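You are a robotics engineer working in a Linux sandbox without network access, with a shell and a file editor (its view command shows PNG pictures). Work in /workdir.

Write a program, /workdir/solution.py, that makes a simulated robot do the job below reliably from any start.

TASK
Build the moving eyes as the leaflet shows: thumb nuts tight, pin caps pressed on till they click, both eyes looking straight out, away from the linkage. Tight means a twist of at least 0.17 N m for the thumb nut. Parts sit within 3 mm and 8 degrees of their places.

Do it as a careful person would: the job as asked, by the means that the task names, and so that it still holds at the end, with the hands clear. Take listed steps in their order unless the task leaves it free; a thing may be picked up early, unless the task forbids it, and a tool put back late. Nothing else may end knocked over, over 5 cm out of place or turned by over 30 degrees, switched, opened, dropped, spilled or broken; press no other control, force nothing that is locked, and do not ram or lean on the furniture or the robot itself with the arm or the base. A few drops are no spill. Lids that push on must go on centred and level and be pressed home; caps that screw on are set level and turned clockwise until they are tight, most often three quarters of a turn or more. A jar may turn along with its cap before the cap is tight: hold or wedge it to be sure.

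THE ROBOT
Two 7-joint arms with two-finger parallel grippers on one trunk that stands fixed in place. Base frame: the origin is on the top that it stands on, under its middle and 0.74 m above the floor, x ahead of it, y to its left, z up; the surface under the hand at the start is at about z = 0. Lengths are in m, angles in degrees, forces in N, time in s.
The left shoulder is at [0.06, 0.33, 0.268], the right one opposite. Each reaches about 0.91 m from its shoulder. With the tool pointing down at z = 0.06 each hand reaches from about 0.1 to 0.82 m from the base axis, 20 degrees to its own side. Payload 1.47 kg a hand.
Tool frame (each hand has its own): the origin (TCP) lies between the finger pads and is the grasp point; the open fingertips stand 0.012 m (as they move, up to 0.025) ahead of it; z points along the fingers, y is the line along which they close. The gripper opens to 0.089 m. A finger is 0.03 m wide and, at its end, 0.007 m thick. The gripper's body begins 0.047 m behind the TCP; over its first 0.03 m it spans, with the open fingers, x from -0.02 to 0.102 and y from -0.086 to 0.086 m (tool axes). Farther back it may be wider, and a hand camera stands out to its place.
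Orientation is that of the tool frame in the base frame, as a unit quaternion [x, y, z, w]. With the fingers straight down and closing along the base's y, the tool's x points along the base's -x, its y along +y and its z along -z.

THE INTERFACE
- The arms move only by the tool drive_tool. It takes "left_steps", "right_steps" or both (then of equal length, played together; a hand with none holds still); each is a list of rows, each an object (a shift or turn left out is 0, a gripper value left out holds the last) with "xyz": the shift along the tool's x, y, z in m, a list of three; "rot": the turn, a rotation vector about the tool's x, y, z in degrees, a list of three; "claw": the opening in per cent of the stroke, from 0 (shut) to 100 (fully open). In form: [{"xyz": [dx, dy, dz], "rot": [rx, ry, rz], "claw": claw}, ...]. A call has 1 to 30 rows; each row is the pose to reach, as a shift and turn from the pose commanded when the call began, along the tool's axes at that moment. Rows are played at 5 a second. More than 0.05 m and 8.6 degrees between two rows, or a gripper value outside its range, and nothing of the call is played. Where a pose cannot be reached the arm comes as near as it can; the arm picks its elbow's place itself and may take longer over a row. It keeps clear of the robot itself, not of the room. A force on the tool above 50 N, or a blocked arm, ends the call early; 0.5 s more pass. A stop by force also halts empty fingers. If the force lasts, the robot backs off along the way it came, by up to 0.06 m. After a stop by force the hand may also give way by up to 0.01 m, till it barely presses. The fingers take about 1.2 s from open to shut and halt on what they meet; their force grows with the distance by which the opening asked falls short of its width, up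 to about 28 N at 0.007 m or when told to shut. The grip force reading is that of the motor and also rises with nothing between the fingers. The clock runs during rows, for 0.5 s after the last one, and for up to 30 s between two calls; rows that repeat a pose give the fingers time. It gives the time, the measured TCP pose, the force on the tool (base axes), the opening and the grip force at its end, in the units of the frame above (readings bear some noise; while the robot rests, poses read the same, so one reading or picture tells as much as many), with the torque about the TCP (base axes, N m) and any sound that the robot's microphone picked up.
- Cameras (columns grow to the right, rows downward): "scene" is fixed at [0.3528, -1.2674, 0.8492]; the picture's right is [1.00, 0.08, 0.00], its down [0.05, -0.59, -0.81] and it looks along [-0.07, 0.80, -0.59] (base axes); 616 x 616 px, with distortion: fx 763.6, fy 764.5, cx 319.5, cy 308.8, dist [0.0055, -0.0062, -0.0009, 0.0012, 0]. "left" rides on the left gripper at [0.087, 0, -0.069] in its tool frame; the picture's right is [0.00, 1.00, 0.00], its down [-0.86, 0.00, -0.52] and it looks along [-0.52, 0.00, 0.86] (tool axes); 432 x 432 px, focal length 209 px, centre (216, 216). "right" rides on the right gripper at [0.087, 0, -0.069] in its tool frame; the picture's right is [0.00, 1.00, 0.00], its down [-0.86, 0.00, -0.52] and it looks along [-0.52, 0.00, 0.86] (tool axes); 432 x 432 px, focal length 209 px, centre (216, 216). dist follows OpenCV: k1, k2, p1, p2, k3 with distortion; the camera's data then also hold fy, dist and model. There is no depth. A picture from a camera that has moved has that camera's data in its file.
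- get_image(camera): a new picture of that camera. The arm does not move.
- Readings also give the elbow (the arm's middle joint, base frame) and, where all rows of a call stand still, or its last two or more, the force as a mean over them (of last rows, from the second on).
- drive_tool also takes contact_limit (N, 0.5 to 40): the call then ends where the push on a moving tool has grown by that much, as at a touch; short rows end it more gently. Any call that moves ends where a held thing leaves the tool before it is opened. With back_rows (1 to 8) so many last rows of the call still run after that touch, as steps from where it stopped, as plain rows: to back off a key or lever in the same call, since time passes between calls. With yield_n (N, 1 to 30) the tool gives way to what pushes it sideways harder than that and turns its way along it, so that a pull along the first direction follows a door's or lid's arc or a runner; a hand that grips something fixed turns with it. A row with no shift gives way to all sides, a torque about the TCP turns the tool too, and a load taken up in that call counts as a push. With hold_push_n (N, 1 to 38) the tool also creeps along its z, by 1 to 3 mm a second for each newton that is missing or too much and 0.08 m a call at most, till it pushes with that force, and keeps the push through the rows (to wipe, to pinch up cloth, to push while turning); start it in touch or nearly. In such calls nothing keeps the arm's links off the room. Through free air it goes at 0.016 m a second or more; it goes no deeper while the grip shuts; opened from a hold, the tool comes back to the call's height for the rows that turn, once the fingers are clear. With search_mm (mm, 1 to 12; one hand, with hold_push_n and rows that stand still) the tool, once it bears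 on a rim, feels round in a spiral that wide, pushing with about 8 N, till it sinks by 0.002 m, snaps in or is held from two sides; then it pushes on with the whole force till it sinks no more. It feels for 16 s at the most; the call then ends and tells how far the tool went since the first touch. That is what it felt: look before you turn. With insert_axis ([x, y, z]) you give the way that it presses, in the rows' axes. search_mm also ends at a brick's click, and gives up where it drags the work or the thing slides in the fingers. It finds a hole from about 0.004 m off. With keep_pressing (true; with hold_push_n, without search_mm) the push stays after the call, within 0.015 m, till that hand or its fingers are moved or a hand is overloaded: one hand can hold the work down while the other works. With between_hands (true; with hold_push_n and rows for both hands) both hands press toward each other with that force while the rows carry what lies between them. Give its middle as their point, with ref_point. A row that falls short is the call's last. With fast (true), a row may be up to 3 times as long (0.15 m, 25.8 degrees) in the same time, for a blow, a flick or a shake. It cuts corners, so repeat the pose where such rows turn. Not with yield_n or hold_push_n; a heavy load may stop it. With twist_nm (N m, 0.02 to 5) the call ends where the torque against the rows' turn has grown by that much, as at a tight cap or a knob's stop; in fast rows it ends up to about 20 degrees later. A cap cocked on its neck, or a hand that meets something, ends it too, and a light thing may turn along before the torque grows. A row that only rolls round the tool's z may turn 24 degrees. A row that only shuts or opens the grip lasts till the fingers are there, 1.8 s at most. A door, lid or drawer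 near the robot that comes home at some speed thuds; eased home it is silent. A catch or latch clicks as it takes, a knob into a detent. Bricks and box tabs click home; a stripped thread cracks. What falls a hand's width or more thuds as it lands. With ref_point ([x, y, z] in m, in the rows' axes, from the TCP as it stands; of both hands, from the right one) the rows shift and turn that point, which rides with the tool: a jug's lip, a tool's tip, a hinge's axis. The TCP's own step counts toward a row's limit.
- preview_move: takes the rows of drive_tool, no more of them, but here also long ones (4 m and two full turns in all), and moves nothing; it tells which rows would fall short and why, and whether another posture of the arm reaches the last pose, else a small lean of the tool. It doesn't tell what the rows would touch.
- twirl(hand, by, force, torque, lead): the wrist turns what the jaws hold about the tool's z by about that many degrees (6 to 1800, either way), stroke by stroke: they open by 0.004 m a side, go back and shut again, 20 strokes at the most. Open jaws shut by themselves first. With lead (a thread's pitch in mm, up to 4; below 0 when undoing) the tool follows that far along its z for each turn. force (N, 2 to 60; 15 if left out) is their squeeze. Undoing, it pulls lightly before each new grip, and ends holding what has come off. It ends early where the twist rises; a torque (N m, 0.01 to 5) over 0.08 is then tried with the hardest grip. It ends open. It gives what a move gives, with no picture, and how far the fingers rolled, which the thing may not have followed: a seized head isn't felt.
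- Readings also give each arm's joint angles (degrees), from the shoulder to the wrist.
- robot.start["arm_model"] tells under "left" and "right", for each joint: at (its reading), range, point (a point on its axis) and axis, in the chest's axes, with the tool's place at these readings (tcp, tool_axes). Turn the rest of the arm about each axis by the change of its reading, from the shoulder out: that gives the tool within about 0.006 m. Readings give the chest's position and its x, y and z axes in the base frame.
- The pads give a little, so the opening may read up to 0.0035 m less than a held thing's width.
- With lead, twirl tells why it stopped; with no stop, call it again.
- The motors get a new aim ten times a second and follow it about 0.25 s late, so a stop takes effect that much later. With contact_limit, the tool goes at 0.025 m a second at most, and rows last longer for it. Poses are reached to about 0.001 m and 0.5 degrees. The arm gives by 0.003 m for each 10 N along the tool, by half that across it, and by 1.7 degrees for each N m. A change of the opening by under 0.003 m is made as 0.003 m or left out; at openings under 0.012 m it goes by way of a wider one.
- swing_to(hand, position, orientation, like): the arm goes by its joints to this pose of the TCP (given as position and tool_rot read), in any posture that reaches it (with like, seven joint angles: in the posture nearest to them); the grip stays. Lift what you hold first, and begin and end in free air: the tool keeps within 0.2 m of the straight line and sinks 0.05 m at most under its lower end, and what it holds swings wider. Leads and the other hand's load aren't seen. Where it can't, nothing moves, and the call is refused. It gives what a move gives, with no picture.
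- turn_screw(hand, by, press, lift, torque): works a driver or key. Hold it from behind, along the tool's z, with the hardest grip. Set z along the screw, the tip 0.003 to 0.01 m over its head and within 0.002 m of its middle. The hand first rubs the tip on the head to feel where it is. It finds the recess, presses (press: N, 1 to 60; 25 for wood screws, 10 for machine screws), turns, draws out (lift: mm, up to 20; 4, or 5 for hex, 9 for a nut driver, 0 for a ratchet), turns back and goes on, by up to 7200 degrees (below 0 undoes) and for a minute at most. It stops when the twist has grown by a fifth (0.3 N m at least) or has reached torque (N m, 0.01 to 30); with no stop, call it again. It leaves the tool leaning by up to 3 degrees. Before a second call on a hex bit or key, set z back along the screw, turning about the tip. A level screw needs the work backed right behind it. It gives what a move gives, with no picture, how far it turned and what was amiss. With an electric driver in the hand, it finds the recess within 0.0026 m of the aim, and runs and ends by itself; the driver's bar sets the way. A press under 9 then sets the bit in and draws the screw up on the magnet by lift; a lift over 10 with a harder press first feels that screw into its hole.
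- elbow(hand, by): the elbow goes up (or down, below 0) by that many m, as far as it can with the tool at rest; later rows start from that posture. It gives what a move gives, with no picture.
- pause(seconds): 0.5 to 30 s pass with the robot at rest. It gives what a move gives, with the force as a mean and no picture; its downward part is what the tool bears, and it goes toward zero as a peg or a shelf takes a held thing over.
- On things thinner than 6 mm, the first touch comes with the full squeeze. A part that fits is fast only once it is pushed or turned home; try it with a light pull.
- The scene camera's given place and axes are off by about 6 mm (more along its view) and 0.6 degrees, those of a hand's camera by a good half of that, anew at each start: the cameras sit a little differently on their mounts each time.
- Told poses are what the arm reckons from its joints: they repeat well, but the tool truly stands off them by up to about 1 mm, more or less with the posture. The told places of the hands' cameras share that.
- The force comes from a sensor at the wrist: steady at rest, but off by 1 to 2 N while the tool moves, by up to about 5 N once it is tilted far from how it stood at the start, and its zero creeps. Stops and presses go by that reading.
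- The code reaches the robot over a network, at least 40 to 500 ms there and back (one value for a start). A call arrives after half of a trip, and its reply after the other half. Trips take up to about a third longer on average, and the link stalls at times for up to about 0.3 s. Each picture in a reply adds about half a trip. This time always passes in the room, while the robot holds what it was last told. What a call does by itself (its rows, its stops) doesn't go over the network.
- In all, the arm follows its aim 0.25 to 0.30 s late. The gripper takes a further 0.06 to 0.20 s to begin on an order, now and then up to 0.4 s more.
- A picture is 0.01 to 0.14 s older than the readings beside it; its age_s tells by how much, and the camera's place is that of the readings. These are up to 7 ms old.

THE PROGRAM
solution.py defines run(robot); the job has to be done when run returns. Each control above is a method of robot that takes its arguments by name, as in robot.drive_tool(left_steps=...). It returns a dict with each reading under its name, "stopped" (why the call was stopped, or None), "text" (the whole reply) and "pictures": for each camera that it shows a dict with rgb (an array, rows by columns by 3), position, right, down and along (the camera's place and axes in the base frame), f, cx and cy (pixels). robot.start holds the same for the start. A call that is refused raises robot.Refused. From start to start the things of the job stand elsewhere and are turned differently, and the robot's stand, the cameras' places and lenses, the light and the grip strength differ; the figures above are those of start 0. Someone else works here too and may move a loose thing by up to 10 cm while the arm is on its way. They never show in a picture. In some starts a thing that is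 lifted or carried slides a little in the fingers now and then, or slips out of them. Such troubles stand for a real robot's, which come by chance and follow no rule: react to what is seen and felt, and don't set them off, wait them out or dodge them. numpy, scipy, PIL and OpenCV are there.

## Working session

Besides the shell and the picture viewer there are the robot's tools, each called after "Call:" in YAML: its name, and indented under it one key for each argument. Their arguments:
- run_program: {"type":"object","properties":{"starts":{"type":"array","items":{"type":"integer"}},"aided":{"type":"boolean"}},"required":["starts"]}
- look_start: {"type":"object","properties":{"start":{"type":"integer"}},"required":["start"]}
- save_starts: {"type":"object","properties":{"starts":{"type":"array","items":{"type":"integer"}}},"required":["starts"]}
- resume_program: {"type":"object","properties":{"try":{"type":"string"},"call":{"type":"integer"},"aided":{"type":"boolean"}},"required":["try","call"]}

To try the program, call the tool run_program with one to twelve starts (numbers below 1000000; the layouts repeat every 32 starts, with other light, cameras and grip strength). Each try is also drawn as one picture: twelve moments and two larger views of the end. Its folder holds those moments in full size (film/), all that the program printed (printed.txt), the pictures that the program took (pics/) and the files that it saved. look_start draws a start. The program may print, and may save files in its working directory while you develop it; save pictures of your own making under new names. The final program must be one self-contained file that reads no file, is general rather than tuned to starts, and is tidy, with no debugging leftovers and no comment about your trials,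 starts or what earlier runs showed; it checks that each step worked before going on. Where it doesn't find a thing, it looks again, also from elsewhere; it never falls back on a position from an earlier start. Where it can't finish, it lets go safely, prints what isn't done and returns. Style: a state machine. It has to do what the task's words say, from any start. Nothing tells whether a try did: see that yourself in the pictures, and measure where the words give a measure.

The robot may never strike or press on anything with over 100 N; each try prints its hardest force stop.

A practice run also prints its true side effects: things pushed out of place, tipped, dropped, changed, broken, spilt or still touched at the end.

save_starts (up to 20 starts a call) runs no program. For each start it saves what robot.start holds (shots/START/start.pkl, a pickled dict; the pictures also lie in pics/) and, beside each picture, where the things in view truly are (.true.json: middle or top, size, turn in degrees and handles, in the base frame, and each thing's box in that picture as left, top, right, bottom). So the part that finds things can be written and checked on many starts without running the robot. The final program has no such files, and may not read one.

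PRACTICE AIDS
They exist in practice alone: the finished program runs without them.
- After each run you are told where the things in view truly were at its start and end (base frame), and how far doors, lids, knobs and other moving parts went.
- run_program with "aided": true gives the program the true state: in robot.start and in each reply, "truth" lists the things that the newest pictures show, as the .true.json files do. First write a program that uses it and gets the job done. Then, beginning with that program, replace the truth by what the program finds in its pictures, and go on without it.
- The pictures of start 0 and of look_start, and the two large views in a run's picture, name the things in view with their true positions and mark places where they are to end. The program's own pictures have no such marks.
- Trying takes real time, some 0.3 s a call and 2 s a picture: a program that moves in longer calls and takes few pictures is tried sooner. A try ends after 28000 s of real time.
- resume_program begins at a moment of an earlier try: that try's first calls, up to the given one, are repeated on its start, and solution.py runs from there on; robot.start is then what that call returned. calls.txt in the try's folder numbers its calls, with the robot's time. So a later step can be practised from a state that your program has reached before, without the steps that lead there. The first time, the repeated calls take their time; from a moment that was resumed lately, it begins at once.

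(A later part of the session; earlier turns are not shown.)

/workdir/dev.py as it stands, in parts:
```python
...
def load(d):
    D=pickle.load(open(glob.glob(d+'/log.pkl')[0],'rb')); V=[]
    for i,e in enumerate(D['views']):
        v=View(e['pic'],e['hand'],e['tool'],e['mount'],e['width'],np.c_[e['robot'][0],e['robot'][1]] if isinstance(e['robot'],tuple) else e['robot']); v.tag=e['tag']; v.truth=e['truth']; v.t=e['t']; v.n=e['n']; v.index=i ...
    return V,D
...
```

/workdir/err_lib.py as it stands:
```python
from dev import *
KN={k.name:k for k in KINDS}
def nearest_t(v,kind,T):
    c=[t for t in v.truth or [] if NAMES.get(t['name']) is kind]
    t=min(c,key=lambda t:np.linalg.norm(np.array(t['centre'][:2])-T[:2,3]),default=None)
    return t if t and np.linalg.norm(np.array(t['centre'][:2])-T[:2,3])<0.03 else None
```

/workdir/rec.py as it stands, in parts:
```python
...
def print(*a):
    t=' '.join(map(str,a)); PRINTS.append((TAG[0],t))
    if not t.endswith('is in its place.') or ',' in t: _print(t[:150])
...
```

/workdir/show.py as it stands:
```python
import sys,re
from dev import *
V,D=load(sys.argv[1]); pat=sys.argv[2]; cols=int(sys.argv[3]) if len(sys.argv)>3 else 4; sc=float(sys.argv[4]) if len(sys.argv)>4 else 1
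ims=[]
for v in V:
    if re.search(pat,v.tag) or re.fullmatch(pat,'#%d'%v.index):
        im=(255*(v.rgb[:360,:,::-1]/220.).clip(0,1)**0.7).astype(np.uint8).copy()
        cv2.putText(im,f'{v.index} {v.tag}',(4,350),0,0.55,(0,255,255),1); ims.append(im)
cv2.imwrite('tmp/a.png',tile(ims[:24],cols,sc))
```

```bash
cd /workdir; cat src/l_plan.py
```

```text
# ---------------------------------------------------------------- choosing grasps and viewpoints

PICK_OPENING, RELEASE_OPENING, SQUEEZE = 12 * MM, 8 * MM, 8 * MM
APPROACH = 0.075
MOST_LEAN_AT_SEAT = 22
LEANS = ((0,), (12, -12, 22, -22), (33, -33, 45, -45))
SKEWS = (0, 20, -20, 35, -35)
INSETS = (0, 9)
LEAST_SCORE = 0.004


def grasp_pose(kind, hold, turn, lean, inset):
    """The tool's pose in a part's frame. At turn 0 the camera is on its -x side; leaning pads take it near their low corner."""
    from_corner = 14 - 0.3 * abs(lean) + inset
    tips = max(kind.tips * (abs(lean) <= MOST_LEAN_AT_SEAT), 1.8 + from_corner * abs(math.sin(math.radians(lean))))
    aside = (16 - from_corner) * np.sign(lean)
    return downward(hold * MM, 0, tips * MM, turn) @ turned(y=lean) @ flat(aside * MM, 0, -finger_reach(kind.width * MM))


def fingertips_on(point, yaw, lean):
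    """The tool's pose with its shut fingertips on a point; leaning ones touch it with their low corner."""
    return downward(*point, yaw) @ turned(y=lean) @ flat(0.014 * np.sign(lean), 0, -finger_reach(0))


def rolled(T, degrees):
    """Tool poses from T on, rolled by up to so many degrees."""
    return [T @ turned(z=roll) for roll in range(0, degrees + 1, 30)]


def finger_gap(T, width, things):
    """The least gap between a hand and some (shape, pose)s, also where a pin points at a finger's face."""
    fingers = finger_shape(round(width / MM))
    pins = [fingers.distance(carry(inverse(T) @ place, shape.corners)).min()
            for shape, place in things if isinstance(shape, Shape)]
    return min([hand_gap(T, width, things)] + pins)


@dataclasses.dataclass(eq=False)
class Move:
    """How a part is taken, and how it is turned at its place or on which free spot it is set down."""
    score: float
    part: Part
    hand: str
    hold: float
    turn: float
    lean: float
    skew: float = 0.0       # the fingers come down askew by so much and turn the part as they shut
    inset: float = 0.0      # leaning pads take it so much farther from their low corner
    seat_turn: float = 0.0
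    spot: np.ndarray = None
    rest = np.eye(4)

    @property
    def grasp(self):
        return grasp_pose(self.part.kind, self.hold, self.turn, self.lean, self.inset)

    @property
    def pick(self):
        """The tool's pose in the base frame as the fingers begin to shut."""
        return self.part.pose @ grasp_pose(self.part.kind, self.hold, self.turn + self.skew, self.lean, self.inset)

    @property
    def width(self):
        return self.part.kind.width * MM

    @property
    def opening(self):
        return self.width + 0.7 * abs(self.skew) * MM + PICK_OPENING


class Planner:
    """Chooses the hand, the grasp and, where one grasp cannot do both ends, a spot to change it."""

    def __init__(self, mover, bench):
        self.mover, self.bench = mover, bench
        self.failures = []

    def prospect(self, hand, T):
        """From 1 down to 0 at a pose in which this hand has already failed."""
        gaps = [apart(T, U) for failed, U in self.failures if failed == hand]
        return math.prod(1 - math.exp(-(distance / 0.04) ** 2) * (0.4 + 0.6 * math.exp(-(angle / 40) ** 2)) for distance, angle in gaps)

    def comfort(self, hand, T, width, things, wanted, above=None):
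        """How well a hand fits in at a pose that it comes down to: from 1 down to 0, and 0 where it does not."""
        above = raised(T, APPROACH) if above is None else above
        checks = (lambda: (carry(T, hand_points(round(width / MM)))[:, 2].min() + 0.3 * MM) / MM,
                  lambda: self.mover.ease(hand, above, T), lambda: (hand_gap(T, width, self.bench.room) - MM) / 0.02,
                  lambda: (finger_gap(T, width, things) - 0.5 * MM) / wanted,
                  lambda: (min(hand_gap(U, width, self.bench.room) for U in between(T, above, 0.04)) - MM) / 0.02)
        least = 1.0
        for check in checks:
            least = min(least, check())
            if least <= 0:
                return 0.0
        return least * self.prospect(hand, T)

    def at_table(self, move):
        """The comfort of taking a part where it lies."""
        things = self.bench.around(but=move.part) + self.bench.assembly()
        return self.comfort(move.hand, move.pick, move.opening, things, 0.01, backed(move.pick, APPROACH))

    def at_seat(self, move, seat):
        """The comfort of fitting a part; a nut needs room for the strokes of the wrist as well."""
        kind = move.part.kind
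        T = raised(seat, (min(kind.proud, 2) + 3.5) * MM) @ turned(z=move.seat_turn) @ move.grasp
        if abs(move.lean) > MOST_LEAN_AT_SEAT * (kind is not NUT) or move.hold not in kind.holds or move.inset:
            return 0.0
        if kind is EYE and abs(wrap(move.turn - 180)) > 60:
            return 0.0
        if kind is NUT:
            return self.stroke(move.hand, T)[0]
        return self.comfort(move.hand, T, kind.width * MM + RELEASE_OPENING, self.bench.around(but=move.part) + self.bench.assembly(), 0.003)

    def stroke(self, hand, T, joints=None):
        """The comfort and the length in degrees of the best stroke round a nut from a pose, in any posture or in the given one."""
        options, room = [(0.0, 60)], 1.0
        for length in range(0, 151, 30):
            poses = rolled(T, length)
            room = min(room, self.comfort(hand, poses[-1], NUT.width * MM + PICK_OPENING, self.bench.around(), 0.003))
            ease = self.mover.ease(hand, raised(T, APPROACH), *poses) if joints is None else self.mover.ease_from(hand, joints, poses)
            if min(room, ease) <= 0:
                break
            if length >= 60:
                options.append((min(room, ease) * length / 150, length))
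        return max(options)

    def work(self, hand, T, kind):
        """The poses that the hand goes through as it fits a part at a pose."""
        return rolled(T, self.stroke(hand, T)[1] if kind is NUT else 0)

    def grasps(self, part, leans, awkward=False):
        """The moves by which a part can be taken, the best first; if awkward, also askew, by its ends or by its top."""
        kind, moves = part.kind, []
        turns, holds, skews, insets = range(0, 360, 15 if kind.round else 180), kind.holds, SKEWS[:1], INSETS[:1]
        if awkward and kind.round:
            insets = INSETS
        elif awkward:
            end = round(kind.shape.corners[:, 0].max() / MM) - 15
            holds, skews = (*holds, end, -end), SKEWS
        for hand, *style in itertools.product(HANDS, holds, turns, leans, skews, insets):
            move = Move(0.0, part, hand, *style)
            move.score = self.at_table(move) * (1 - abs(move.lean) / 60) * (1 - abs(move.skew) / 48) * (1 - move.inset / 20)
            if move.score > LEAST_SCORE:
                moves.append(move)
        return sorted(moves, key=lambda move: -move.score)

    def direct(self, grasps, seat, known):
        """The best of these grasps that also fits the part, or None; known keeps the comforts at the seat."""
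        best = None
        for grasp, seat_turn in ((grasp, turn) for grasp in grasps for turn in grasp.part.kind.like):
            if best and grasp.score < best.score:
                break
            move = dataclasses.replace(grasp, seat_turn=seat_turn)
            key = move.hand, move.lean, move.inset, move.hold * (-1 if seat_turn == 180 else 1), (move.turn + seat_turn) % 360
            if key not in known:
                known[key] = self.at_seat(move, seat)
            move.score = min(move.score, known[key]) * (1 - self.awkwardness(move, seat))
            if known[key] > 0.03 and (best is None or move.score > best.score):
                best = move
        return best

    def awkwardness(self, move, seat):
        """A small cost for a wrist that is far turned, an iris that looks away from the camera or a crank's pin beside a finger."""
        shoulder = self.mover.rig.arms[move.hand]
        rolls = [wrap(yaw_of(T @ move.grasp) - shoulder.polar(T[:3, 3])[1])
                 for T in (move.part.pose, seat @ turned(z=move.seat_turn))]
        rolls = [wrap(roll - 180) for roll in rolls]
        cost = (abs(rolls[0]) + abs(rolls[1]) + abs(rolls[0] - rolls[1])) / 4000
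        unseen = {EYE: abs(wrap(move.turn - 180)) / 300, CRANK: 0.35 * math.sin(math.radians(move.turn)) ** 4}
        return cost + unseen.get(move.part.kind, 0.0)

    def free_spots(self, hands, near):
        """Bare spots with room around them that these hands reach well, the best first."""
        bench, cells = self.bench, self.bench.relief.cells[::2, ::2]
        bare = ndimage.distance_transform_edt(bench.relief.bare)[::2, ::2] * Relief.STEP
        cells, bare = cells[bare > 0.03], bare[bare > 0.03]
        room = np.min([shape.distance(carry(inverse(T), cells + UP * 5 * MM)) for shape, T in bench.clutter() + bench.room], axis=0)
        radii = {hand: np.linalg.norm(cells[:, :2] - arm.shoulder[:2], axis=1) for hand, arm in self.mover.rig.arms.items()}
        reach = np.min([0.22 - abs(radii[hand] - 0.48) for hand in hands] + [radii[hand] - 0.2 for hand in HANDS] + [cells[:, 0] - 0.1], axis=0)
        scores = np.minimum(np.minimum(room, bare + 0.02), np.minimum(reach + 0.02, 0.085)) - 0.05 * np.linalg.norm(cells - near, axis=1)
        spots = []
        for cell in cells[np.argsort(-np.where((room > 0.035) & (reach > 0), scores, -1))][:((room > 0.035) & (reach > 0)).sum()]:
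            if len(spots) < 6 and all(np.linalg.norm(cell - spot) > 0.07 for spot in spots):
                spots.append(cell)
        return spots

    def set_down(self, move, spot, yaw):
        """The move that leaves the part on a spot, scored by how well it goes there."""
        place = flat(*spot[:2], 0, yaw) @ move.rest
        things = self.bench.clutter() + self.bench.room
        outline = carry(place, move.part.kind.shape.corners) + UP * 5 * MM
        gap = min(shape.distance(carry(inverse(T), outline)).min() for shape, T in things if T is not move.part.pose)
        comfort = self.comfort(move.hand, place @ move.grasp, move.opening, self.bench.around(but=move.part) + self.bench.assembly(), 0.01)
        return dataclasses.replace(move, spot=place, score=min(move.score, comfort, gap / 0.025))

    def relay(self, grasps, seat, known, leans):
        """The best move that sets a part down where a second grasp can fit it, or None."""
        firsts = [move for hand in HANDS for move in [move for move in grasps if move.hand == hand][:1]]
        best = None
        for first, hands in ((first, {first.hand, hand}) for first in firsts for hand in HANDS):
            for spot in self.free_spots(hands, first.part.pose[:3, 3])[:3]:
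                for move in sorted((self.set_down(first, spot, yaw) for yaw in range(0, 360, 30)), key=lambda move: -move.score):
                    if move.score < (1.15 * best.score if best else LEAST_SCORE):
                        break
                    there = dataclasses.replace(first.part, pose=move.spot)
                    onward = self.direct(self.grasps(there, leans), seat, known)
                    if onward and (best is None or min(move.score, onward.score) > best.score):
                        best = dataclasses.replace(move, score=min(move.score, onward.score))
                    if first.part.kind.like is ANY_TURN:
                        break
                if best and best.score > 0.7 * first.score:
                    return best
        return best

    def choose(self, step):
        """The best move toward a step, or None. Plain grasps are weighed first, and awkward ones only at need."""
        seat, known = self.bench.plate @ self.bench.seat(step), {}
        parts = sorted((part for part in self.bench.loose if part.kind is step.kind), key=lambda part: -part.trust)
        grasps, moves = {part: [] for part in parts}, []
        for leans in LEANS[:2]:
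            for part in parts:
                grasps[part] = sorted(grasps[part] + self.grasps(part, leans), key=lambda move: -move.score)
                moves += filter(None, [self.direct(grasps[part], seat, known)])
                if any(move.score > 0.45 and move.part.merit > 0.5 for move in moves):
                    return max(moves, key=lambda move: move.score + move.part.trust)
        for part in parts:
            if not grasps[part] or grasps[part][0].score < 0.4:
                grasps[part] = self.grasps(part, sum(LEANS, ()), awkward=True)
                moves += filter(None, [self.direct(grasps[part], seat, known)])
            relay = self.relay(grasps[part], seat, known, LEANS[0]) or self.relay(grasps[part], seat, known, LEANS[1])
            if relay:
                moves.append(dataclasses.replace(relay, score=0.6 * relay.score))
        return max(moves, key=lambda move: move.score, default=None)


class Scout:
    """Chooses where a camera should look next: at what was seen least, and where a part went missing."""

    def __init__(self, mover, bench):
        self.mover, self.bench = mover, bench
        cells = table_grid(0.03, -0.02, 0.86, -0.72, 0.72).reshape(-1, 3)
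        behind = carry(inverse(bench.floor), cells)[:, 1]
        reach = np.min([np.linalg.norm(cells[:, :2] - arm.shoulder[:2], axis=1) for arm in mover.rig.arms.values()], axis=0)
        self.cells = cells[(behind < 0.09) & (behind > -0.55) & (reach > 0.09) & (reach < 0.78)]
        self.wanted = np.ones(len(self.cells))
        self.stations = [station for hand in HANDS for station in self.stations_of(hand)]

    def in_sight(self, camera, spheres):
        """Which cells lie well within the picture from a camera pose, near and not behind the spheres."""
        x, y, z = carry(inverse(camera), self.cells).T
        across, down = abs(x) / np.maximum(z, 1e-3), y / np.maximum(z, 1e-3)
        rays = self.cells - camera[:3, 3]
        distances, offsets = np.linalg.norm(rays, axis=1), spheres[:, :3] - camera[:3, 3]
        along = rays / distances[:, None] @ offsets.T
        behind = ((offsets ** 2).sum(1) - along ** 2 < (spheres[:, 3] + 0.01) ** 2) & (along > 0) & (along < distances[:, None])
        framed = (across < 0.92) & (down > -0.92) & ((down < 0.15) | ((down < 0.55) & (across < 0.3)))
        return framed & (distances < 0.5) & ~behind.any(1)

    def stations_of(self, hand):
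        """Yields (hand, pose, cells in sight) for high poses all over an arm's reach."""
        arm = self.mover.rig.arms[hand]
        for radius, bearing, roll in itertools.product((0.3, 0.43, 0.56), range(-90, 91, 20), (45, 110, 180, 250, 315)):
            T = flat(*arm.shoulder[:2], 0, bearing) @ downward(radius, 0, 0.29, roll)
            if hand_gap(T, STROKE, self.bench.room) > 0.025 and self.mover.ease(hand, T) > 0.4:
                spheres = np.vstack([self.mover.rivals[hand], links(arm.spheres(self.mover.posture(hand, T)[1]), last=4)])
                yield hand, T, self.in_sight(T @ NOMINAL_MOUNT, spheres)

    def close_ups(self, point):
        """(hand, pose, line of sight, worth) for the poses that show a point from near by."""
        things, options = self.bench.clutter(), []
        for hand, yaw, (back, height) in itertools.product(HANDS, range(0, 360, 30), ((0.04, 0.12), (0.07, 0.17), (0.15, 0.2), (-0.15, 0.17))):
            T = flat(*point[:2], 0, yaw) @ downward(-back, 0, height)
            if hand_gap(T, STROKE, self.bench.room + things) > 0.02 and (ease := self.mover.ease(hand, T)) > 0.15:
                options.append((hand, T, unit(point - (T @ NOMINAL_MOUNT)[:3, 3]), min(ease, 0.5) - height - 0.5 * abs(back)))
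        return options

    def note(self, view):
        seen = self.in_sight(view.camera, view.robot)
        seen[seen] = view.unhidden(self.cells[seen], self.bench.room + self.bench.assembly())
        self.wanted[seen] *= 0.01

    def doubt(self, point, radius):
        """Asks for new looks around a point."""
        self.wanted = np.maximum(self.wanted, 3 * np.exp(-(np.linalg.norm(self.cells[:, :2] - point[:2], axis=1) / radius) ** 2))

    def next_station(self, least=0.0):
        """Takes the most telling station off the list; None if none would show so many wanted cells."""
        weights = self.wanted * ~np.any([shape.distance(carry(inverse(T), self.cells + UP * MM)) < 0
                                         for shape, T in self.bench.room + self.bench.assembly()[:1]], axis=0)
        if self.bench.plate is not None:
            weights = weights * np.clip((0.75 - np.linalg.norm(self.cells - self.bench.plate[:3, 3], axis=1)) / 0.25, 0.02, 1)
        gains = [weights[seen].sum() for _, _, seen in self.stations]
        if not gains or max(gains) <= least:
            return None
        worths = [(gain > least) * gain * (0.4 if self.mover.parked(hand) else 1) for gain, (hand, _, _) in zip(gains, self.stations)]
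        hand, T, seen = self.stations.pop(int(np.argmax(worths)))
        self.wanted[seen] *= 0.6
        return hand, T
```

```bash
cd /workdir; PYTHONPATH=. python3 ev.py 046_start182 '.' | cut -c1-160 | awk 'NR>0' | grep -n -E "^(13|1|2|3):" | tail -62; cat d63.py; cat d66.py; cat d72.py
```

```text
349:1:search n1366-1366 v293-293 real0 cpu0 dt0 
350:1:choose n1366-1366 v293-293 real0 cpu0 dt0 
351:1:hunt n1366-1378 v293-296 real18 cpu8 dt20 
352:1:choose n1378-1378 v296-296 real0 cpu0 dt0 
353:1:hunt n1378-1388 v296-299 real17 cpu7 dt19 
354:1:choose n1388-1388 v299-299 real0 cpu0 dt0 
355:1:hunt n1388-1399 v299-302 real19 cpu7 dt20 
356:1:choose n1399-1399 v302-302 real0 cpu0 dt0 
357:1:hunt n1399-1404 v302-303 real8 cpu0 dt13 
358:1:choose n1404-1404 v303-303 real0 cpu0 dt0 
359:1:hunt n1404-1417 v303-306 real12 cpu2 dt16 
360:1:choose n1417-1417 v306-306 real0 cpu0 dt0 
361:1:hunt n1417-1430 v306-309 real15 cpu4 dt19 
362:1:choose n1430-1430 v309-309 real0 cpu0 dt0 
363:1:hunt n1430-1442 v309-312 real17 cpu6 dt22 
364:1:choose n1442-1442 v312-312 real0 cpu0 dt0 
365:1:hunt n1442-1454 v312-315 real18 cpu4 dt26 
366:1:choose n1454-1454 v315-315 real0 cpu0 dt0 
367:1:hunt n1454-1464 v315-318 real14 cpu6 dt16 
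368:1:choose n1464-1464 v318-318 real0 cpu0 dt0 
369:1:hunt n1464-1475 v318-321 real18 cpu8 dt21 
370:1:choose n1475-1475 v321-321 real0 cpu0 dt0 
371:1:hunt n1475-1493 v321-324 real20 cpu3 dt35 
372:1:choose n1493-1493 v324-324 real0 cpu0 dt0 
373:1:hunt n1493-1504 v324-327 real16 cpu7 dt18 
374:1:choose n1504-1504 v327-327 real0 cpu0 dt0 
375:1:hunt n1504-1525 v327-330 real28 cpu4 dt38 
376:1:choose n1525-1525 v330-330 real0 cpu0 dt0 
377:1:hunt n1525-1536 v330-333 real15 cpu3 dt18 
378:1:choose n1536-1536 v333-333 real0 cpu0 dt0 
379:1:hunt n1536-1549 v333-336 real20 cpu4 dt21 
380:1:choose n1549-1549 v336-336 real0 cpu0 dt0 
381:1:hunt n1549-1562 v336-339 real19 cpu6 dt23 
382:1:choose n1562-1562 v339-339 real0 cpu0 dt0 
383:1:hunt n1562-1574 v339-342 real20 cpu3 dt21 
384:1:choose n1574-1574 v342-342 real0 cpu0 dt0 
385:1:hunt n1574-1584 v342-345 real14 cpu5 dt14 
386:1:choose n1584-1584 v345-345 real0 cpu0 dt0 
387:1:hunt n1584-1597 v345-348 real20 cpu5 dt23 
388:1:choose n1597-1597 v348-348 real0 cpu0 dt0 
389:1:hunt n1597-1608 v348-351 real17 cpu5 dt19 
390:1:choose n1608-1608 v351-351 real0 cpu0 dt0 
391:1:hunt n1608-1615 v351-352 real8 cpu1 dt13 
392:1:choose n1615-1615 v352-352 real0 cpu0 dt0 
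393:1:hunt n1615-1619 v352-353 real4 cpu0 dt6 
394:1:choose n1619-1619 v353-353 real0 cpu0 dt0 
395:1:hunt n1619-1624 v353-354 real5 cpu0 dt8 
396:1:choose n1624-1624 v354-354 real0 cpu0 dt0 
397:1:hunt n1624-1630 v354-355 real6 cpu0 dt9 
398:1:choose n1630-1630 v355-355 real0 cpu0 dt0 
399:1:hunt n1630-1630 v355-355 real0 cpu0 dt0 
400:1:choose n1630-1630 v355-355 real0 cpu0 dt0 
401:1:search n1630-1640 v355-356 real11 cpu1 dt17 
402:1:choose n1640-1640 v356-356 real0 cpu0 dt0 
403:1:search n1640-1644 v356-357 real5 cpu0 dt7 
404:1:choose n1644-1644 v357-357 real0 cpu0 dt0 
405:1:search n1644-1647 v357-358 real3 cpu1 dt3 
406:1:choose n1647-1647 v358-358 real0 cpu0 dt0 
407:1:search n1647-1651 v358-359 real5 cpu0 dt7 
408:1:choose n1651-1651 v359-359 real0 cpu0 dt0 
409:1:search n1651-1651 v359-359 real0 cpu0 dt0 GiveUp('no motor strap was found within reach')
410:1:retire n1651-1653 v359-359 real4 cpu0 dt7 
import pickle,sys,numpy as np
np.set_printoptions(precision=1,suppress=True,linewidth=200)
D=pickle.load(open(f'runs/{sys.argv[1]}/log.pkl','rb'))
for a,b in eval(sys.argv[2]):
  print('--')
  for c in D['calls']:
    if a<=c[0]<=b and c[1] not in('get_image',):
        h='left' if 'left_steps' in c[2] or c[2].get('hand')=='left' else 'right'; r=c[3]
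        if c[1]=='preview_move': print(c[0],'preview',r['text'][:150]); continue
        print(c[0],c[1][:5],h[0],len(c[2].get(h+'_steps',[])),'like',np.array(c[2]['like']) if 'like' in c[2] else '','->',np.array(r[h+'_joint angles']),np.array(r[h+'_position'])*1000,r['stopped'] or '')
# events with truth of the moved kind
from err_lib import *
import sys,re
V,D=load('runs/'+sys.argv[1]); pat=sys.argv[2]; v0=0
for e in D['events']:
    if re.search(pat,e['tag']) and not e['tag'].endswith('choose'):
        s=e['snap']; m=s['move']; kind=STEPS[min(16,int(e['tag'].split(':')[0]))].kind
        tr=''
        if e['views']>v0:
            tr=' '.join(f"({t['centre'][0]:.3f},{t['centre'][1]:.3f},{t['centre'][2]:.3f} y{t['yaw']:.0f} t{t.get('tilt',0):.0f})" for t in V[e['views']-1].truth if NAMES.get(t['name']) is kind)
        f=s['missing'] and s['missing'][3]
        f=f" found {f[0][:3,3].round(3)} t{tilt_of(f[0]):.0f} y{yaw_of(f[0]):.0f} m{f[1]:.2f}" if f else ''
        print(f"{e['tag'].split(':')[1]} n{e['n']} v{e['views']} {m and m['hand'][0]}{f}",e['out'][:60] if not e['out'].startswith('State') else '',tr)
    v0=e['views']
from dev import *
import re,sys
D=pickle.load(open('runs/'+sys.argv[1]+'/log.pkl','rb')); a,b=int(sys.argv[2]),int(sys.argv[3])
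np.set_printoptions(precision=1,suppress=True)
for n,name,k,o,tag in D['calls']:
    if a<=n<=b and name!='preview_move':
        P=inverse([e for e in D['events'] if e['n']>=n and e['snap']][0]['snap']['plate'])
        h='left' if any('left' in x or (isinstance(y,str) and y=='left') for x,y in k.items()) else 'right'
        if h+'_position' not in o: continue
        T=P@pose(o[h+'_position'],Rotation.from_quat(o[h+'_tool_rot']).as_matrix())
        print(n,tag.split(':')[1],name[:5],h[0],T[:3,3]*1e3,'z',T[:3,2],'y',T[:3,1],'F',P[:3,:3]@np.array(o[h+'_ft_force']),f"w{o[h+'_grip_width']*1e3:.0f}",(o.get('stopped') or '')[:30])
```

View /workdir/runs/046_start182/film.png

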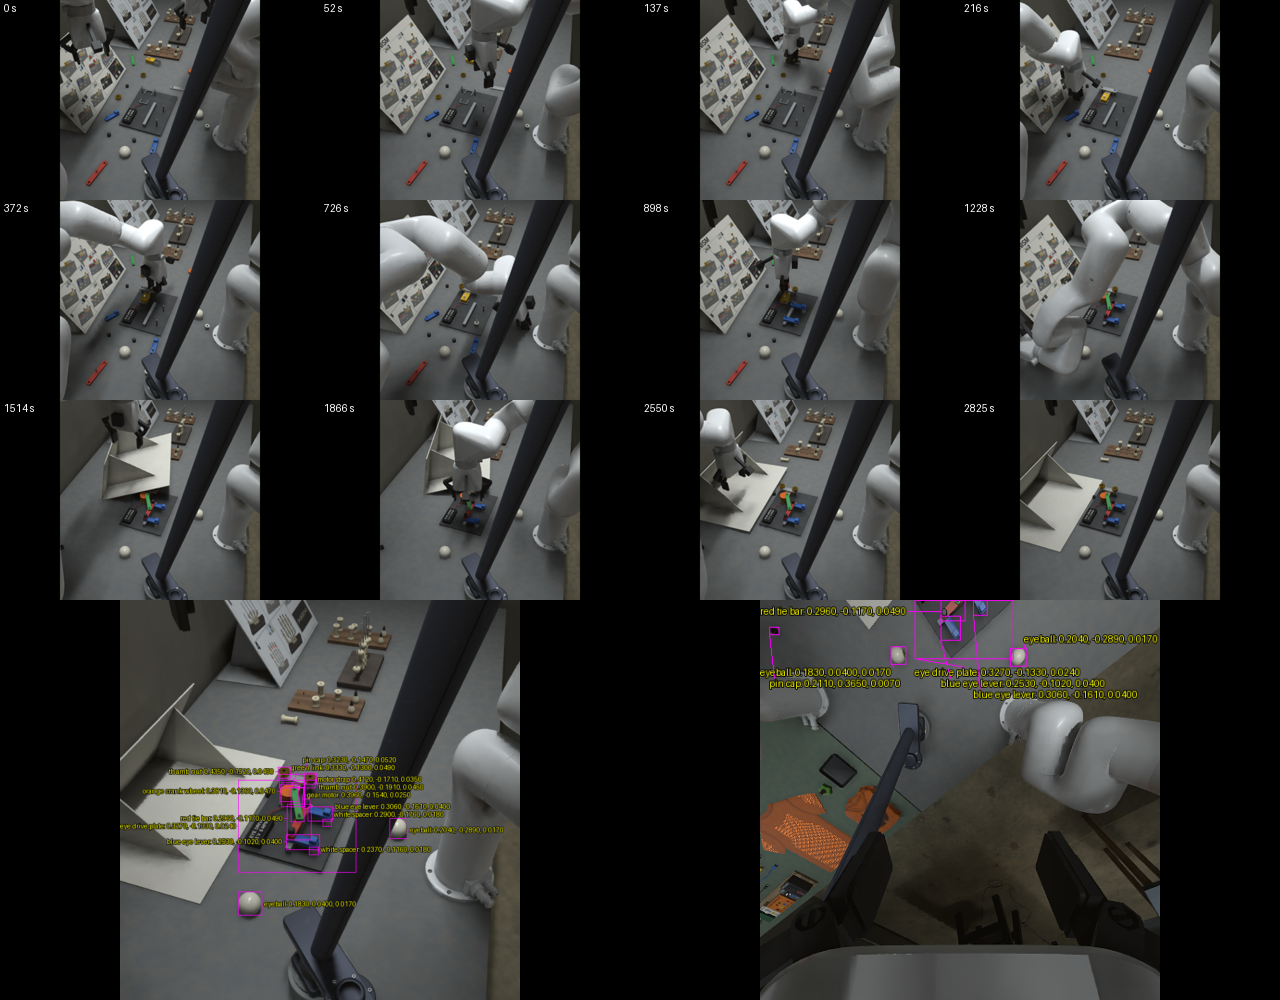

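```bash
cd /workdir; PYTHONPATH=. python3 d66.py 046_start182 '^13:' | head -24 | cut -c1-260; grep -n -i -E "thud|heard" runs/046_start182/calls.txt | head; sed -n '567p;600p;640p;680p;707p;743p' runs/046_start182/calls.txt | cut -c1-150; python3 - <<'E'
import pickle
D=pickle.load(open('runs/046_start182/log.pkl','rb'))
for c in D['calls']:
    if 560<c[0]<760 and (c[3].get('heard') or c[3].get('stopped')): print(c[0],c[1],c[4],c[3].get('t'),c[3].get('heard'),(c[3].get('stopped') or '')[:100])
E
```

```text
567 1097.6 s swing_to
600 1165.7 s get_image
640 1238.7 s drive_tool
680 1294.9 s get_image
707 1338.9 s get_image
743 1394.9 s get_image
567 swing_to 13:carry 1097.6 thud stopped (right hand): the held thing left the tool; the commanded pose is now the measured one
597 drive_tool 13:set_down 1162.7 None stopped in row 23 (right hand): the force on the tool changed by as much as was asked; the commandedTraceback (most recent call last):
  File "/workdir/d66.py", line 2, in <module>
    from err_lib import *
  File "/workdir/err_lib.py", line 1, in <module>
    from dev import *
  File "/workdir/dev.py", line 1, in <module>
    from k import *
  File "/workdir/k.py", line 10, in <module>
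    import cv2
ModuleNotFoundError: No module named 'cv2'
```

```bash
cd /workdir; echo $PYTHONPATH; python3 d66.py 046_start182 '^13:' | head -24 | cut -c1-260; python3 show.py runs/046_start182 '13:(hunt|inspect|set_down)' 8 0.35; 
```

```text
approach n561 v122 r  (0.323,-0.147,0.052 y-159 t0) (0.288,0.061,0.007 y-137 t0)
grasp n566 v123 r  (0.323,-0.147,0.052 y-159 t0) (0.288,0.061,0.007 y-137 t0)
carry n567 v123 r Trouble('the part slipped out of the right hand') 
recover n569 v124 r  (0.323,-0.147,0.052 y-159 t0) (0.297,0.031,0.007 y-153 t0)
hunt n582 v127 r found [0.302 0.035 0.007] t90 y-58 m0.58  (0.323,-0.147,0.052 y-159 t0) (0.297,0.031,0.007 y-153 t0)
rescue n589 v127 r  
set_down n600 v128 r  (0.323,-0.147,0.052 y-159 t0) (0.319,0.251,0.007 y-56 t90)
hunt n618 v131 r found [0.313 0.248 0.007] t90 y-68 m0.53  (0.323,-0.147,0.052 y-159 t0) (0.319,0.251,0.007 y-56 t90)
rescue n626 v131 r  
set_down n635 v132 r  (0.323,-0.147,0.052 y-159 t0) (0.315,0.228,0.007 y-141 t180)
hunt n652 v135 r found [0.32  0.233 0.007] t90 y-43 m0.37  (0.323,-0.147,0.052 y-159 t0) (0.315,0.228,0.007 y-141 t180)
hunt n659 v136 r found [0.32  0.233 0.007] t90 y-43 m0.37  (0.323,-0.147,0.052 y-159 t0) (0.315,0.228,0.007 y-141 t180)
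hunt n671 v139 r found [0.32  0.233 0.007] t90 y-43 m0.37  (0.323,-0.147,0.052 y-159 t0) (0.315,0.228,0.007 y-141 t180)
hunt n683 v142 r found [0.32  0.233 0.007] t90 y-43 m0.37  (0.323,-0.147,0.052 y-159 t0) (0.315,0.228,0.007 y-141 t180)
hunt n707 v145 r found [0.32  0.233 0.007] t90 y-43 m0.37  (0.323,-0.147,0.052 y-159 t0) (0.315,0.228,0.007 y-141 t180)
hunt n718 v148 r found [0.32  0.233 0.007] t90 y-43 m0.37  (0.323,-0.147,0.052 y-159 t0) (0.315,0.228,0.007 y-141 t180)
hunt n730 v151 r found [0.32  0.233 0.007] t90 y-43 m0.37  (0.323,-0.147,0.052 y-159 t0) (0.315,0.228,0.007 y-141 t180)
hunt n743 v154 r  (0.323,-0.147,0.052 y-159 t0) (0.315,0.228,0.007 y-141 t180)
inspect n756 v157 r  (0.323,-0.147,0.052 y-159 t0) (0.315,0.228,0.007 y-141 t180)
```

View /workdir/tmp/a.png

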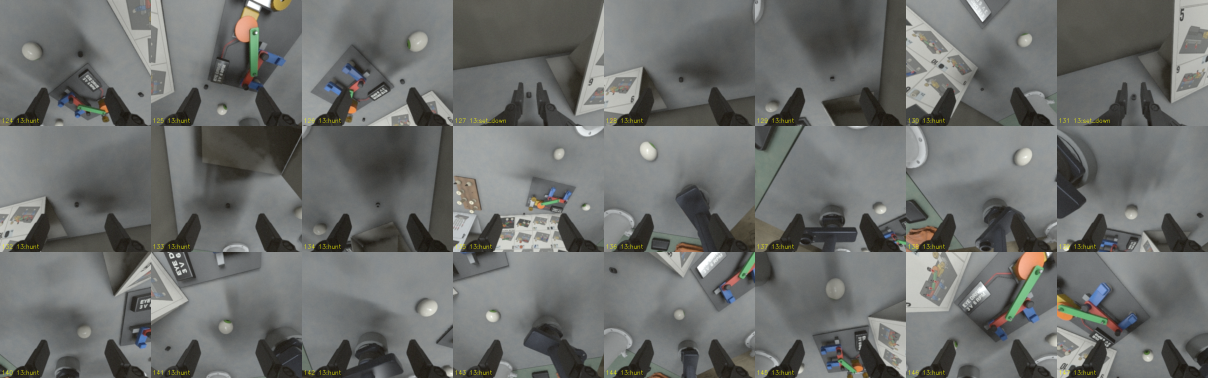

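```bash
cd /workdir; python3 show.py runs/046_start182 '#(14[89]|15[0-9])' 6 0.5; python3 d63.py 046_start182 '[(718,760)]' | cut -c1-200
```

```text
--
719 swing r 0 like [ 58.5  10.4   0.  123.3  -0.   46.4 148.5] -> [ 58.2  10.4   0.3 123.2  -0.4  46.4 149. ] [312.7  81.1 120.4] 
720 preview every row is in reach
721 drive r 3 like  -> [ 58.1  10.3   0.4 123.5  -0.3  46.2 148.8] [311.7  79.8 118.7] 
723 swing r 0 like [ 65.2  16.6   0.  114.6  -0.   48.8 -84.8] -> [ 63.4  16.6   1.8 114.6  -0.6  48.9 -84.5] [277.5 140.5 119.7] 
724 preview every row is in reach
725 drive r 3 like  -> [ 63.5  16.8   1.9 114.3  -0.7  49.  -84.4] [277.7 141.8 119.9] 
727 swing r 0 like [ 58.7  22.2   0.  106.3  -0.   51.5  28.7] -> [ 58.9  22.3  -0.3 106.    0.   51.8  28.7] [347.4 141.1 120.3] 
728 preview every row is in reach
729 drive r 3 like  -> [ 58.8  22.2  -0.1 106.4   0.2  51.4  28.5] [346.  141.1 119.7] 
731 swing r 0 like [ 58.7   2.2   0.  137.7  -0.   40.1  28.5] -> [ 57.9   2.2   0.7 137.8   0.2  39.9  28.5] [278.2  28.6  99.7] 
732 swing r 0 like [ 57.3  18.5   0.  111.9  -0.   49.6 147.3] -> [ 57.8  18.5  -0.5 111.9   0.   49.6 147.5] [346.5 115.6 119.6] 
733 preview every row is in reach
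734 drive r 3 like  -> [ 57.5  18.5  -0.4 111.9   0.6  49.7 146.8] [346.7 115.5 119.6] 
736 swing r 0 like [ 60.3   2.2   0.  137.7  -0.   40.1  30.2] -> [ 52.3   2.1   8.  138.   -0.3  39.7  30.3] [267.8  34.4  99.5] 
737 swing r 0 like [ 63.5  24.6   0.  102.7  -0.   52.7 -86.5] -> [ 61.1  24.7   2.8 102.7  -1.3  52.7 -85.7] [311.9 175.7 119.5] 
738 preview every row is in reach
739 drive r 3 like  -> [ 61.1  24.6   2.8 102.6  -1.3  52.9 -85.6] [311.7 176.2 120.8] 
741 preview every row is in reach
742 drive r 10 like  -> [ 66.5  30.8  -6.1  93.2   3.6  56.1 -30.9] [346.5 195.7 119.9] 
744 swing r 0 like [ 51.5   2.2   0.  137.7  -0.   40.1 -39.7] -> [ 52.4   2.2  -0.8 137.7   0.   40.1 -39.8] [320.8  -1.5 100. ] 
745 swing r 0 like [ 41.6 -11.9   0.  149.1  -0.   42.8 -48.4] -> [ 41.7 -12.2  -0.2 149.5  -0.1  42.5 -48.7] [326.3 -94.1 120.2] 
746 preview every row is in reach
747 drive r 3 like  -> [ 41.7 -11.9   0.  149.1  -0.3  42.6 -47.9] [327.  -92.5 120.3] 
749 swing r 0 like [ 30.4 -13.3   0.  150.4  -0.   42.8  60.4] -> [ 27.3 -13.3   3.  150.4   1.3  42.9  59.2] [ 361.6 -153.4  120.1] 
750 preview every row is in reach
751 drive r 3 like  -> [ 27.4 -13.3   2.9 150.4   1.3  42.9  59.1] [ 361.6 -153.4  120.2] 
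753 swing r 0 like [  40.9  -24.1    0.   159.6   -0.    44.5 -139.1] -> [  42.   -24.4   -1.   159.8   -0.8   44.3 -138.6] [ 286.4 -133.9  120.3] 
754 preview every row is in reach
755 drive r 3 like  -> [  42.1  -23.6   -1.3  159.2   -0.4   44.8 -138.9] [ 286.7 -133.   119.9] 
757 preview every row is in reach
758 drive r 6 like  -> [  31.7  -16.5   -3.7  153.4   -1.7   42.9 -120.3] [ 355.3 -172.3  120.2] 
760 swing r 0 like [ 16.6 -14.3   0.  151.4  -0.   42.9 106.6] -> [ 17.3 -14.1  -0.7 151.2  -0.2  43.  106.5] [ 390.4 -231.4  119.9] 
```

View /workdir/tmp/a.png

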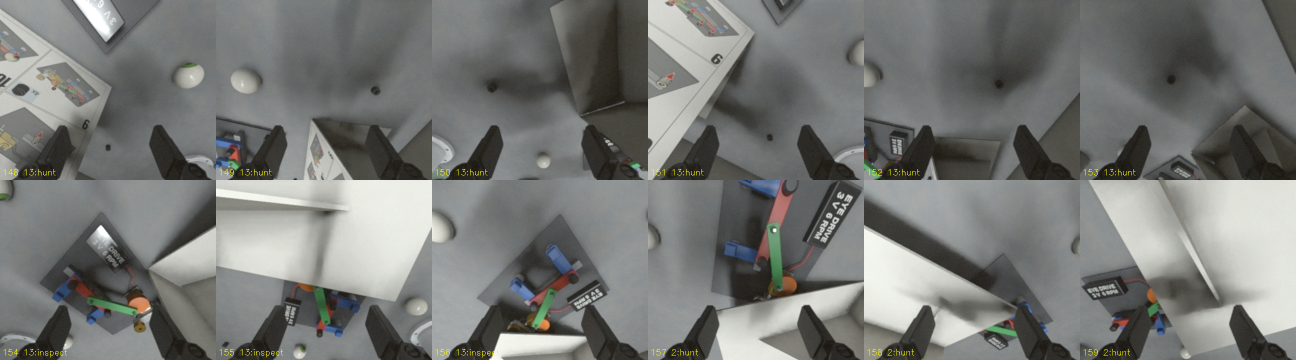

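```bash
cd /workdir; cat rec.py | head -80; cat src/j_table.py | sed -n 1,100p
```

```text
# ---- development recorder
import pickle as _pickle, time as _time, traceback as _tb
LOG=[]; TAG=['']; EXTRA={}; EVENTS=[]; JOB=[None]
np.set_printoptions(precision=4,suppress=True,linewidth=200)
_view_of=Rig.view_of
def _rec_view(self,hand,picture):
    v=_view_of(self,hand,picture); j=JOB[0]
    LOG.append(dict(tag=TAG[0],hand=hand,pic=dict(picture),tool=v.tool,mount=v.mount,width=v.width,robot=v.robot,t=self.state['t'],truth=getattr(self.robot,'truth',None),n=getattr(self.robot,'n',0),before=_snap(j)))
    v.index=len(LOG)-1
    return v
Rig.view_of=_rec_view
def _snap(j):
    if j is None or j.bench is None: return None
    b=j.bench; m=j.move
    return dict(plate=b.plate,fitted={k:p.pose.copy() for k,p in b.fitted.items()},loose=[(p.kind.name,p.pose.copy(),p.merit,p.range) for p in b.loose],in_hand=j.in_hand,missing=j.missing and (j.missing.kind.name,j.missing.origin,list(j.missing.examined),j.missing.found and (j.missing.found.pose,j.missing.found.merit)),step=j.step and j.step.name,
        move=m and dict(kind=m.part.kind.name,pose=m.part.pose.copy(),hand=m.hand,**{a:getattr(m,a,None) for a in ('hold','turn','lean','seat_turn','pick','spot')},score=m.score),
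        room=[(s.corners[:,0].min(),s.corners[:,0].max()) for s,_ in b.room[:-2]],mounts=dict(j.rig.mounts),tools={h:j.rig.tool(h) for h in HANDS})
class Proxy:
    def __init__(s,r):
        s._r=r; s.start=r.start; s.Refused=r.Refused; s.truth=r.start.get('truth'); s.n=0; s.calls=[]
    def __getattr__(s,name):
        f=getattr(s._r,name)
        def g(**k):
            o=f(**k); s.n+=1
            if o.get('truth'): s.truth=o['truth']
            s.calls.append((s.n,name,k,{a:b for a,b in o.items() if a!='pictures'},TAG[0]))
            return o
        return g
def _wrap(name):
    f=getattr(Job,name)
    def g(self):
        TAG[0]=f"{STEPS.index(self.step) if self.step else 17}:{name}"; t0=_time.time(); c0=_time.process_time(); n0=self.rig.robot.n; out=None
        try:
            out=f(self); return out
        except Exception as e:
            out=repr(e); raise
        finally: EVENTS.append(dict(tag=TAG[0],out=str(out),n0=n0,n=self.rig.robot.n,real=_time.time()-t0,cpu=_time.process_time()-c0,t=self.rig.state['t'],views=len(LOG),snap=_snap(self)))
    setattr(Job,name,g)
for _s in State:
    if _s.name!='END': _wrap(_s.name.lower())
_print=print; PRINTS=[]
def print(*a):
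    t=' '.join(map(str,a)); PRINTS.append((TAG[0],t))
    if not t.endswith('is in its place.') or ',' in t: _print(t[:150])
def run(robot):
    p=Proxy(robot); t0=_time.time()
    try:
        JOB[0]=Job(p); JOB[0].run()
    finally:
        j=JOB[0]
        if j and j.bench: EXTRA.update(floor=j.bench.floor,tints=j.bench.tints,clear=np.packbits(j.bench.relief.clear),bare=j.bench.relief.bare,gaps=j.bench.gaps)
        _pickle.dump(dict(views=LOG,calls=p.calls,events=EVENTS,prints=PRINTS,start={k:v for k,v in p.start.items() if k!='pictures'},extra=EXTRA),open('log.pkl','wb'))
        _print(f'real {_time.time()-t0:.0f}s robot {j.rig.state["t"]:.0f}s calls {p.n} pics {len(LOG)}')


# ---------------------------------------------------------------- the bare table and what stands on it

def pixel_grid(view):
    rows, columns = np.mgrid[:view.rgb.shape[0], :view.rgb.shape[1]]
    return np.dstack([columns, rows])


def in_front(view, floor):
    """A mask of the pixels that show the table's level, before the leaflets and not far off."""
    ground = view.on_level(pixel_grid(view), 0.0)
    behind = carry(inverse(floor), ground)[..., 1]
    return (behind < -0.02) & (behind > -0.5) & (np.linalg.norm(ground - view.eye, axis=2) < 0.7) & ~view.blocked


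def table_tint(views, floor):
    """The commonest tint before the leaflets, as a camera renders it."""
    tints = np.vstack([cv2.GaussianBlur(view.colour, (0, 0), 2)[in_front(view, floor)][:, 1:] for view in views])
    counts, *ticks = np.histogram2d(*tints.T, bins=100, range=[(-0.25, 0.25)] * 2)
    peak = np.unravel_index(ndimage.gaussian_filter(counts, 1).argmax(), counts.shape)
    return np.median(tints[np.linalg.norm(tints - [ticks[0][peak[0]], ticks[1][peak[1]]], axis=1) < 0.015], axis=0)


def smooth_table(view, tint, floor, hidden):
    """A mask of the wide, smooth stretches that have the table's tint."""
    slope = np.sqrt(cv2.GaussianBlur(view.slopes[..., 2], (0, 0), 0.7))
    likely = (np.linalg.norm(cv2.GaussianBlur(view.colour, (0, 0), 1.2)[..., 1:] - tint, axis=2) < 0.04) & ~hidden
    front = in_front(view, floor) & likely
    if not front.any():
        return front
    smooth = likely & (slope < 0.012 + 1.6 * np.median(slope[front]))
    labels, count = ndimage.label(grown(~grown(~smooth, 1), 1))
    areas = np.bincount(labels[front], minlength=count + 1) * (view.eye[2] / view.f) ** 2
    areas[0] = 0
    return (areas > 0.003)[labels]


class Scene:
    """A view split into the bare table and the patches that stand out from it."""

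    def __init__(self, view, tint, floor, hidden):
        self.view, self.hidden = view, hidden
        smooth = smooth_table(view, tint, floor, hidden)
        weighted = np.dstack([view.colour, np.ones(smooth.shape)]).astype(np.float32) * smooth[..., None]
        spread_out = sum(weight * cv2.GaussianBlur(weighted, (0, 0), size) for size, weight in ((4, 1), (20, 0.01)))
        self.contrast = view.colour - spread_out[..., :3] / np.maximum(spread_out[..., 3:], 1e-9)
        alike = np.linalg.norm(self.contrast * [1, 1.6, 1.6], axis=2) < 0.13
        self.table = ndimage.binary_propagation(smooth, mask=smooth | (alike & grown(smooth, 5) & ~hidden))

    def patches(self):
        """Yields a mask for each patch of a part's size that lies mostly amid the table."""
        rest = ndimage.binary_fill_holes(~self.table & ~self.hidden)
        labels, _ = ndimage.label(grown(~grown(~rest, 1), 1))
        for label, window in enumerate(ndimage.find_objects(labels), 1):
            rows, columns = np.nonzero(labels[window] == label)
            points = self.view.on_level(np.c_[columns + window[1].start, rows + window[0].start], 0.008)
            if len(points) > 20 and 0.009 < np.ptp(points, axis=0).max() < 0.135:
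                mask = labels == label
                if self.table[grown(mask, 4) & ~grown(mask, 2)].mean() > 0.45:
                    yield mask, points


def foot_line(views, tints, floor):
    """The floor frame, refined by where the bare table ends at the leaflets."""
    rims = []
    for view in views:
        scene = Scene(view, tints[view.hand], floor, view.blocked)
        points = view.on_level(pixel_grid(view)[grown(scene.table, 1) & ~scene.table & ~view.blocked], 0.0)
        rims.append(points[(abs(carry(inverse(floor), points)[:, 1]) < 0.03) & (np.linalg.norm(points - view.eye, axis=1) < 0.6)])
    refined, count = leaning_plane(np.vstack(rims), yaw_of(floor) + np.arange(-4, 4.1, 0.2), 1.5 * MM)
    return refined if count > 150 else floor


# ---------------------------------------------------------------- telling the parts

@dataclasses.dataclass(eq=False)
class Part:
    """A part as it was seen."""
    kind: Kind
    pose: np.ndarray
    merit: float = 1.0      # how well its model matched, from 0 to 1
    range: float = 0.0      # how far it was from the camera

    @property
    def trust(self):
        return self.merit - 0.6 * self.range


def paint_misfit(kind, contrast):
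    """How far colours, given against the table's, lie from a kind's paint; a glint bleaches metal."""
    paint, (darkest, lightest), light = np.array(kind.paint[:2]), kind.paint[2:], contrast[..., 0]
    glint = (light > 0.3) & (kind in (NUT, STRAP))
    share = np.clip(contrast[..., 1:] @ paint / (paint @ paint + 1e-9), np.where(glint, 0.0, 0.4), 1.5)
    return np.maximum(np.linalg.norm(contrast[..., 1:] - share[..., None] * paint, axis=-1),
                      0.5 * np.maximum(darkest - light, light - lightest))


def toward_iris(view, T, others=()):
    """An eyeball's pose, turned about its own axis to where the picture shows the green iris."""
```

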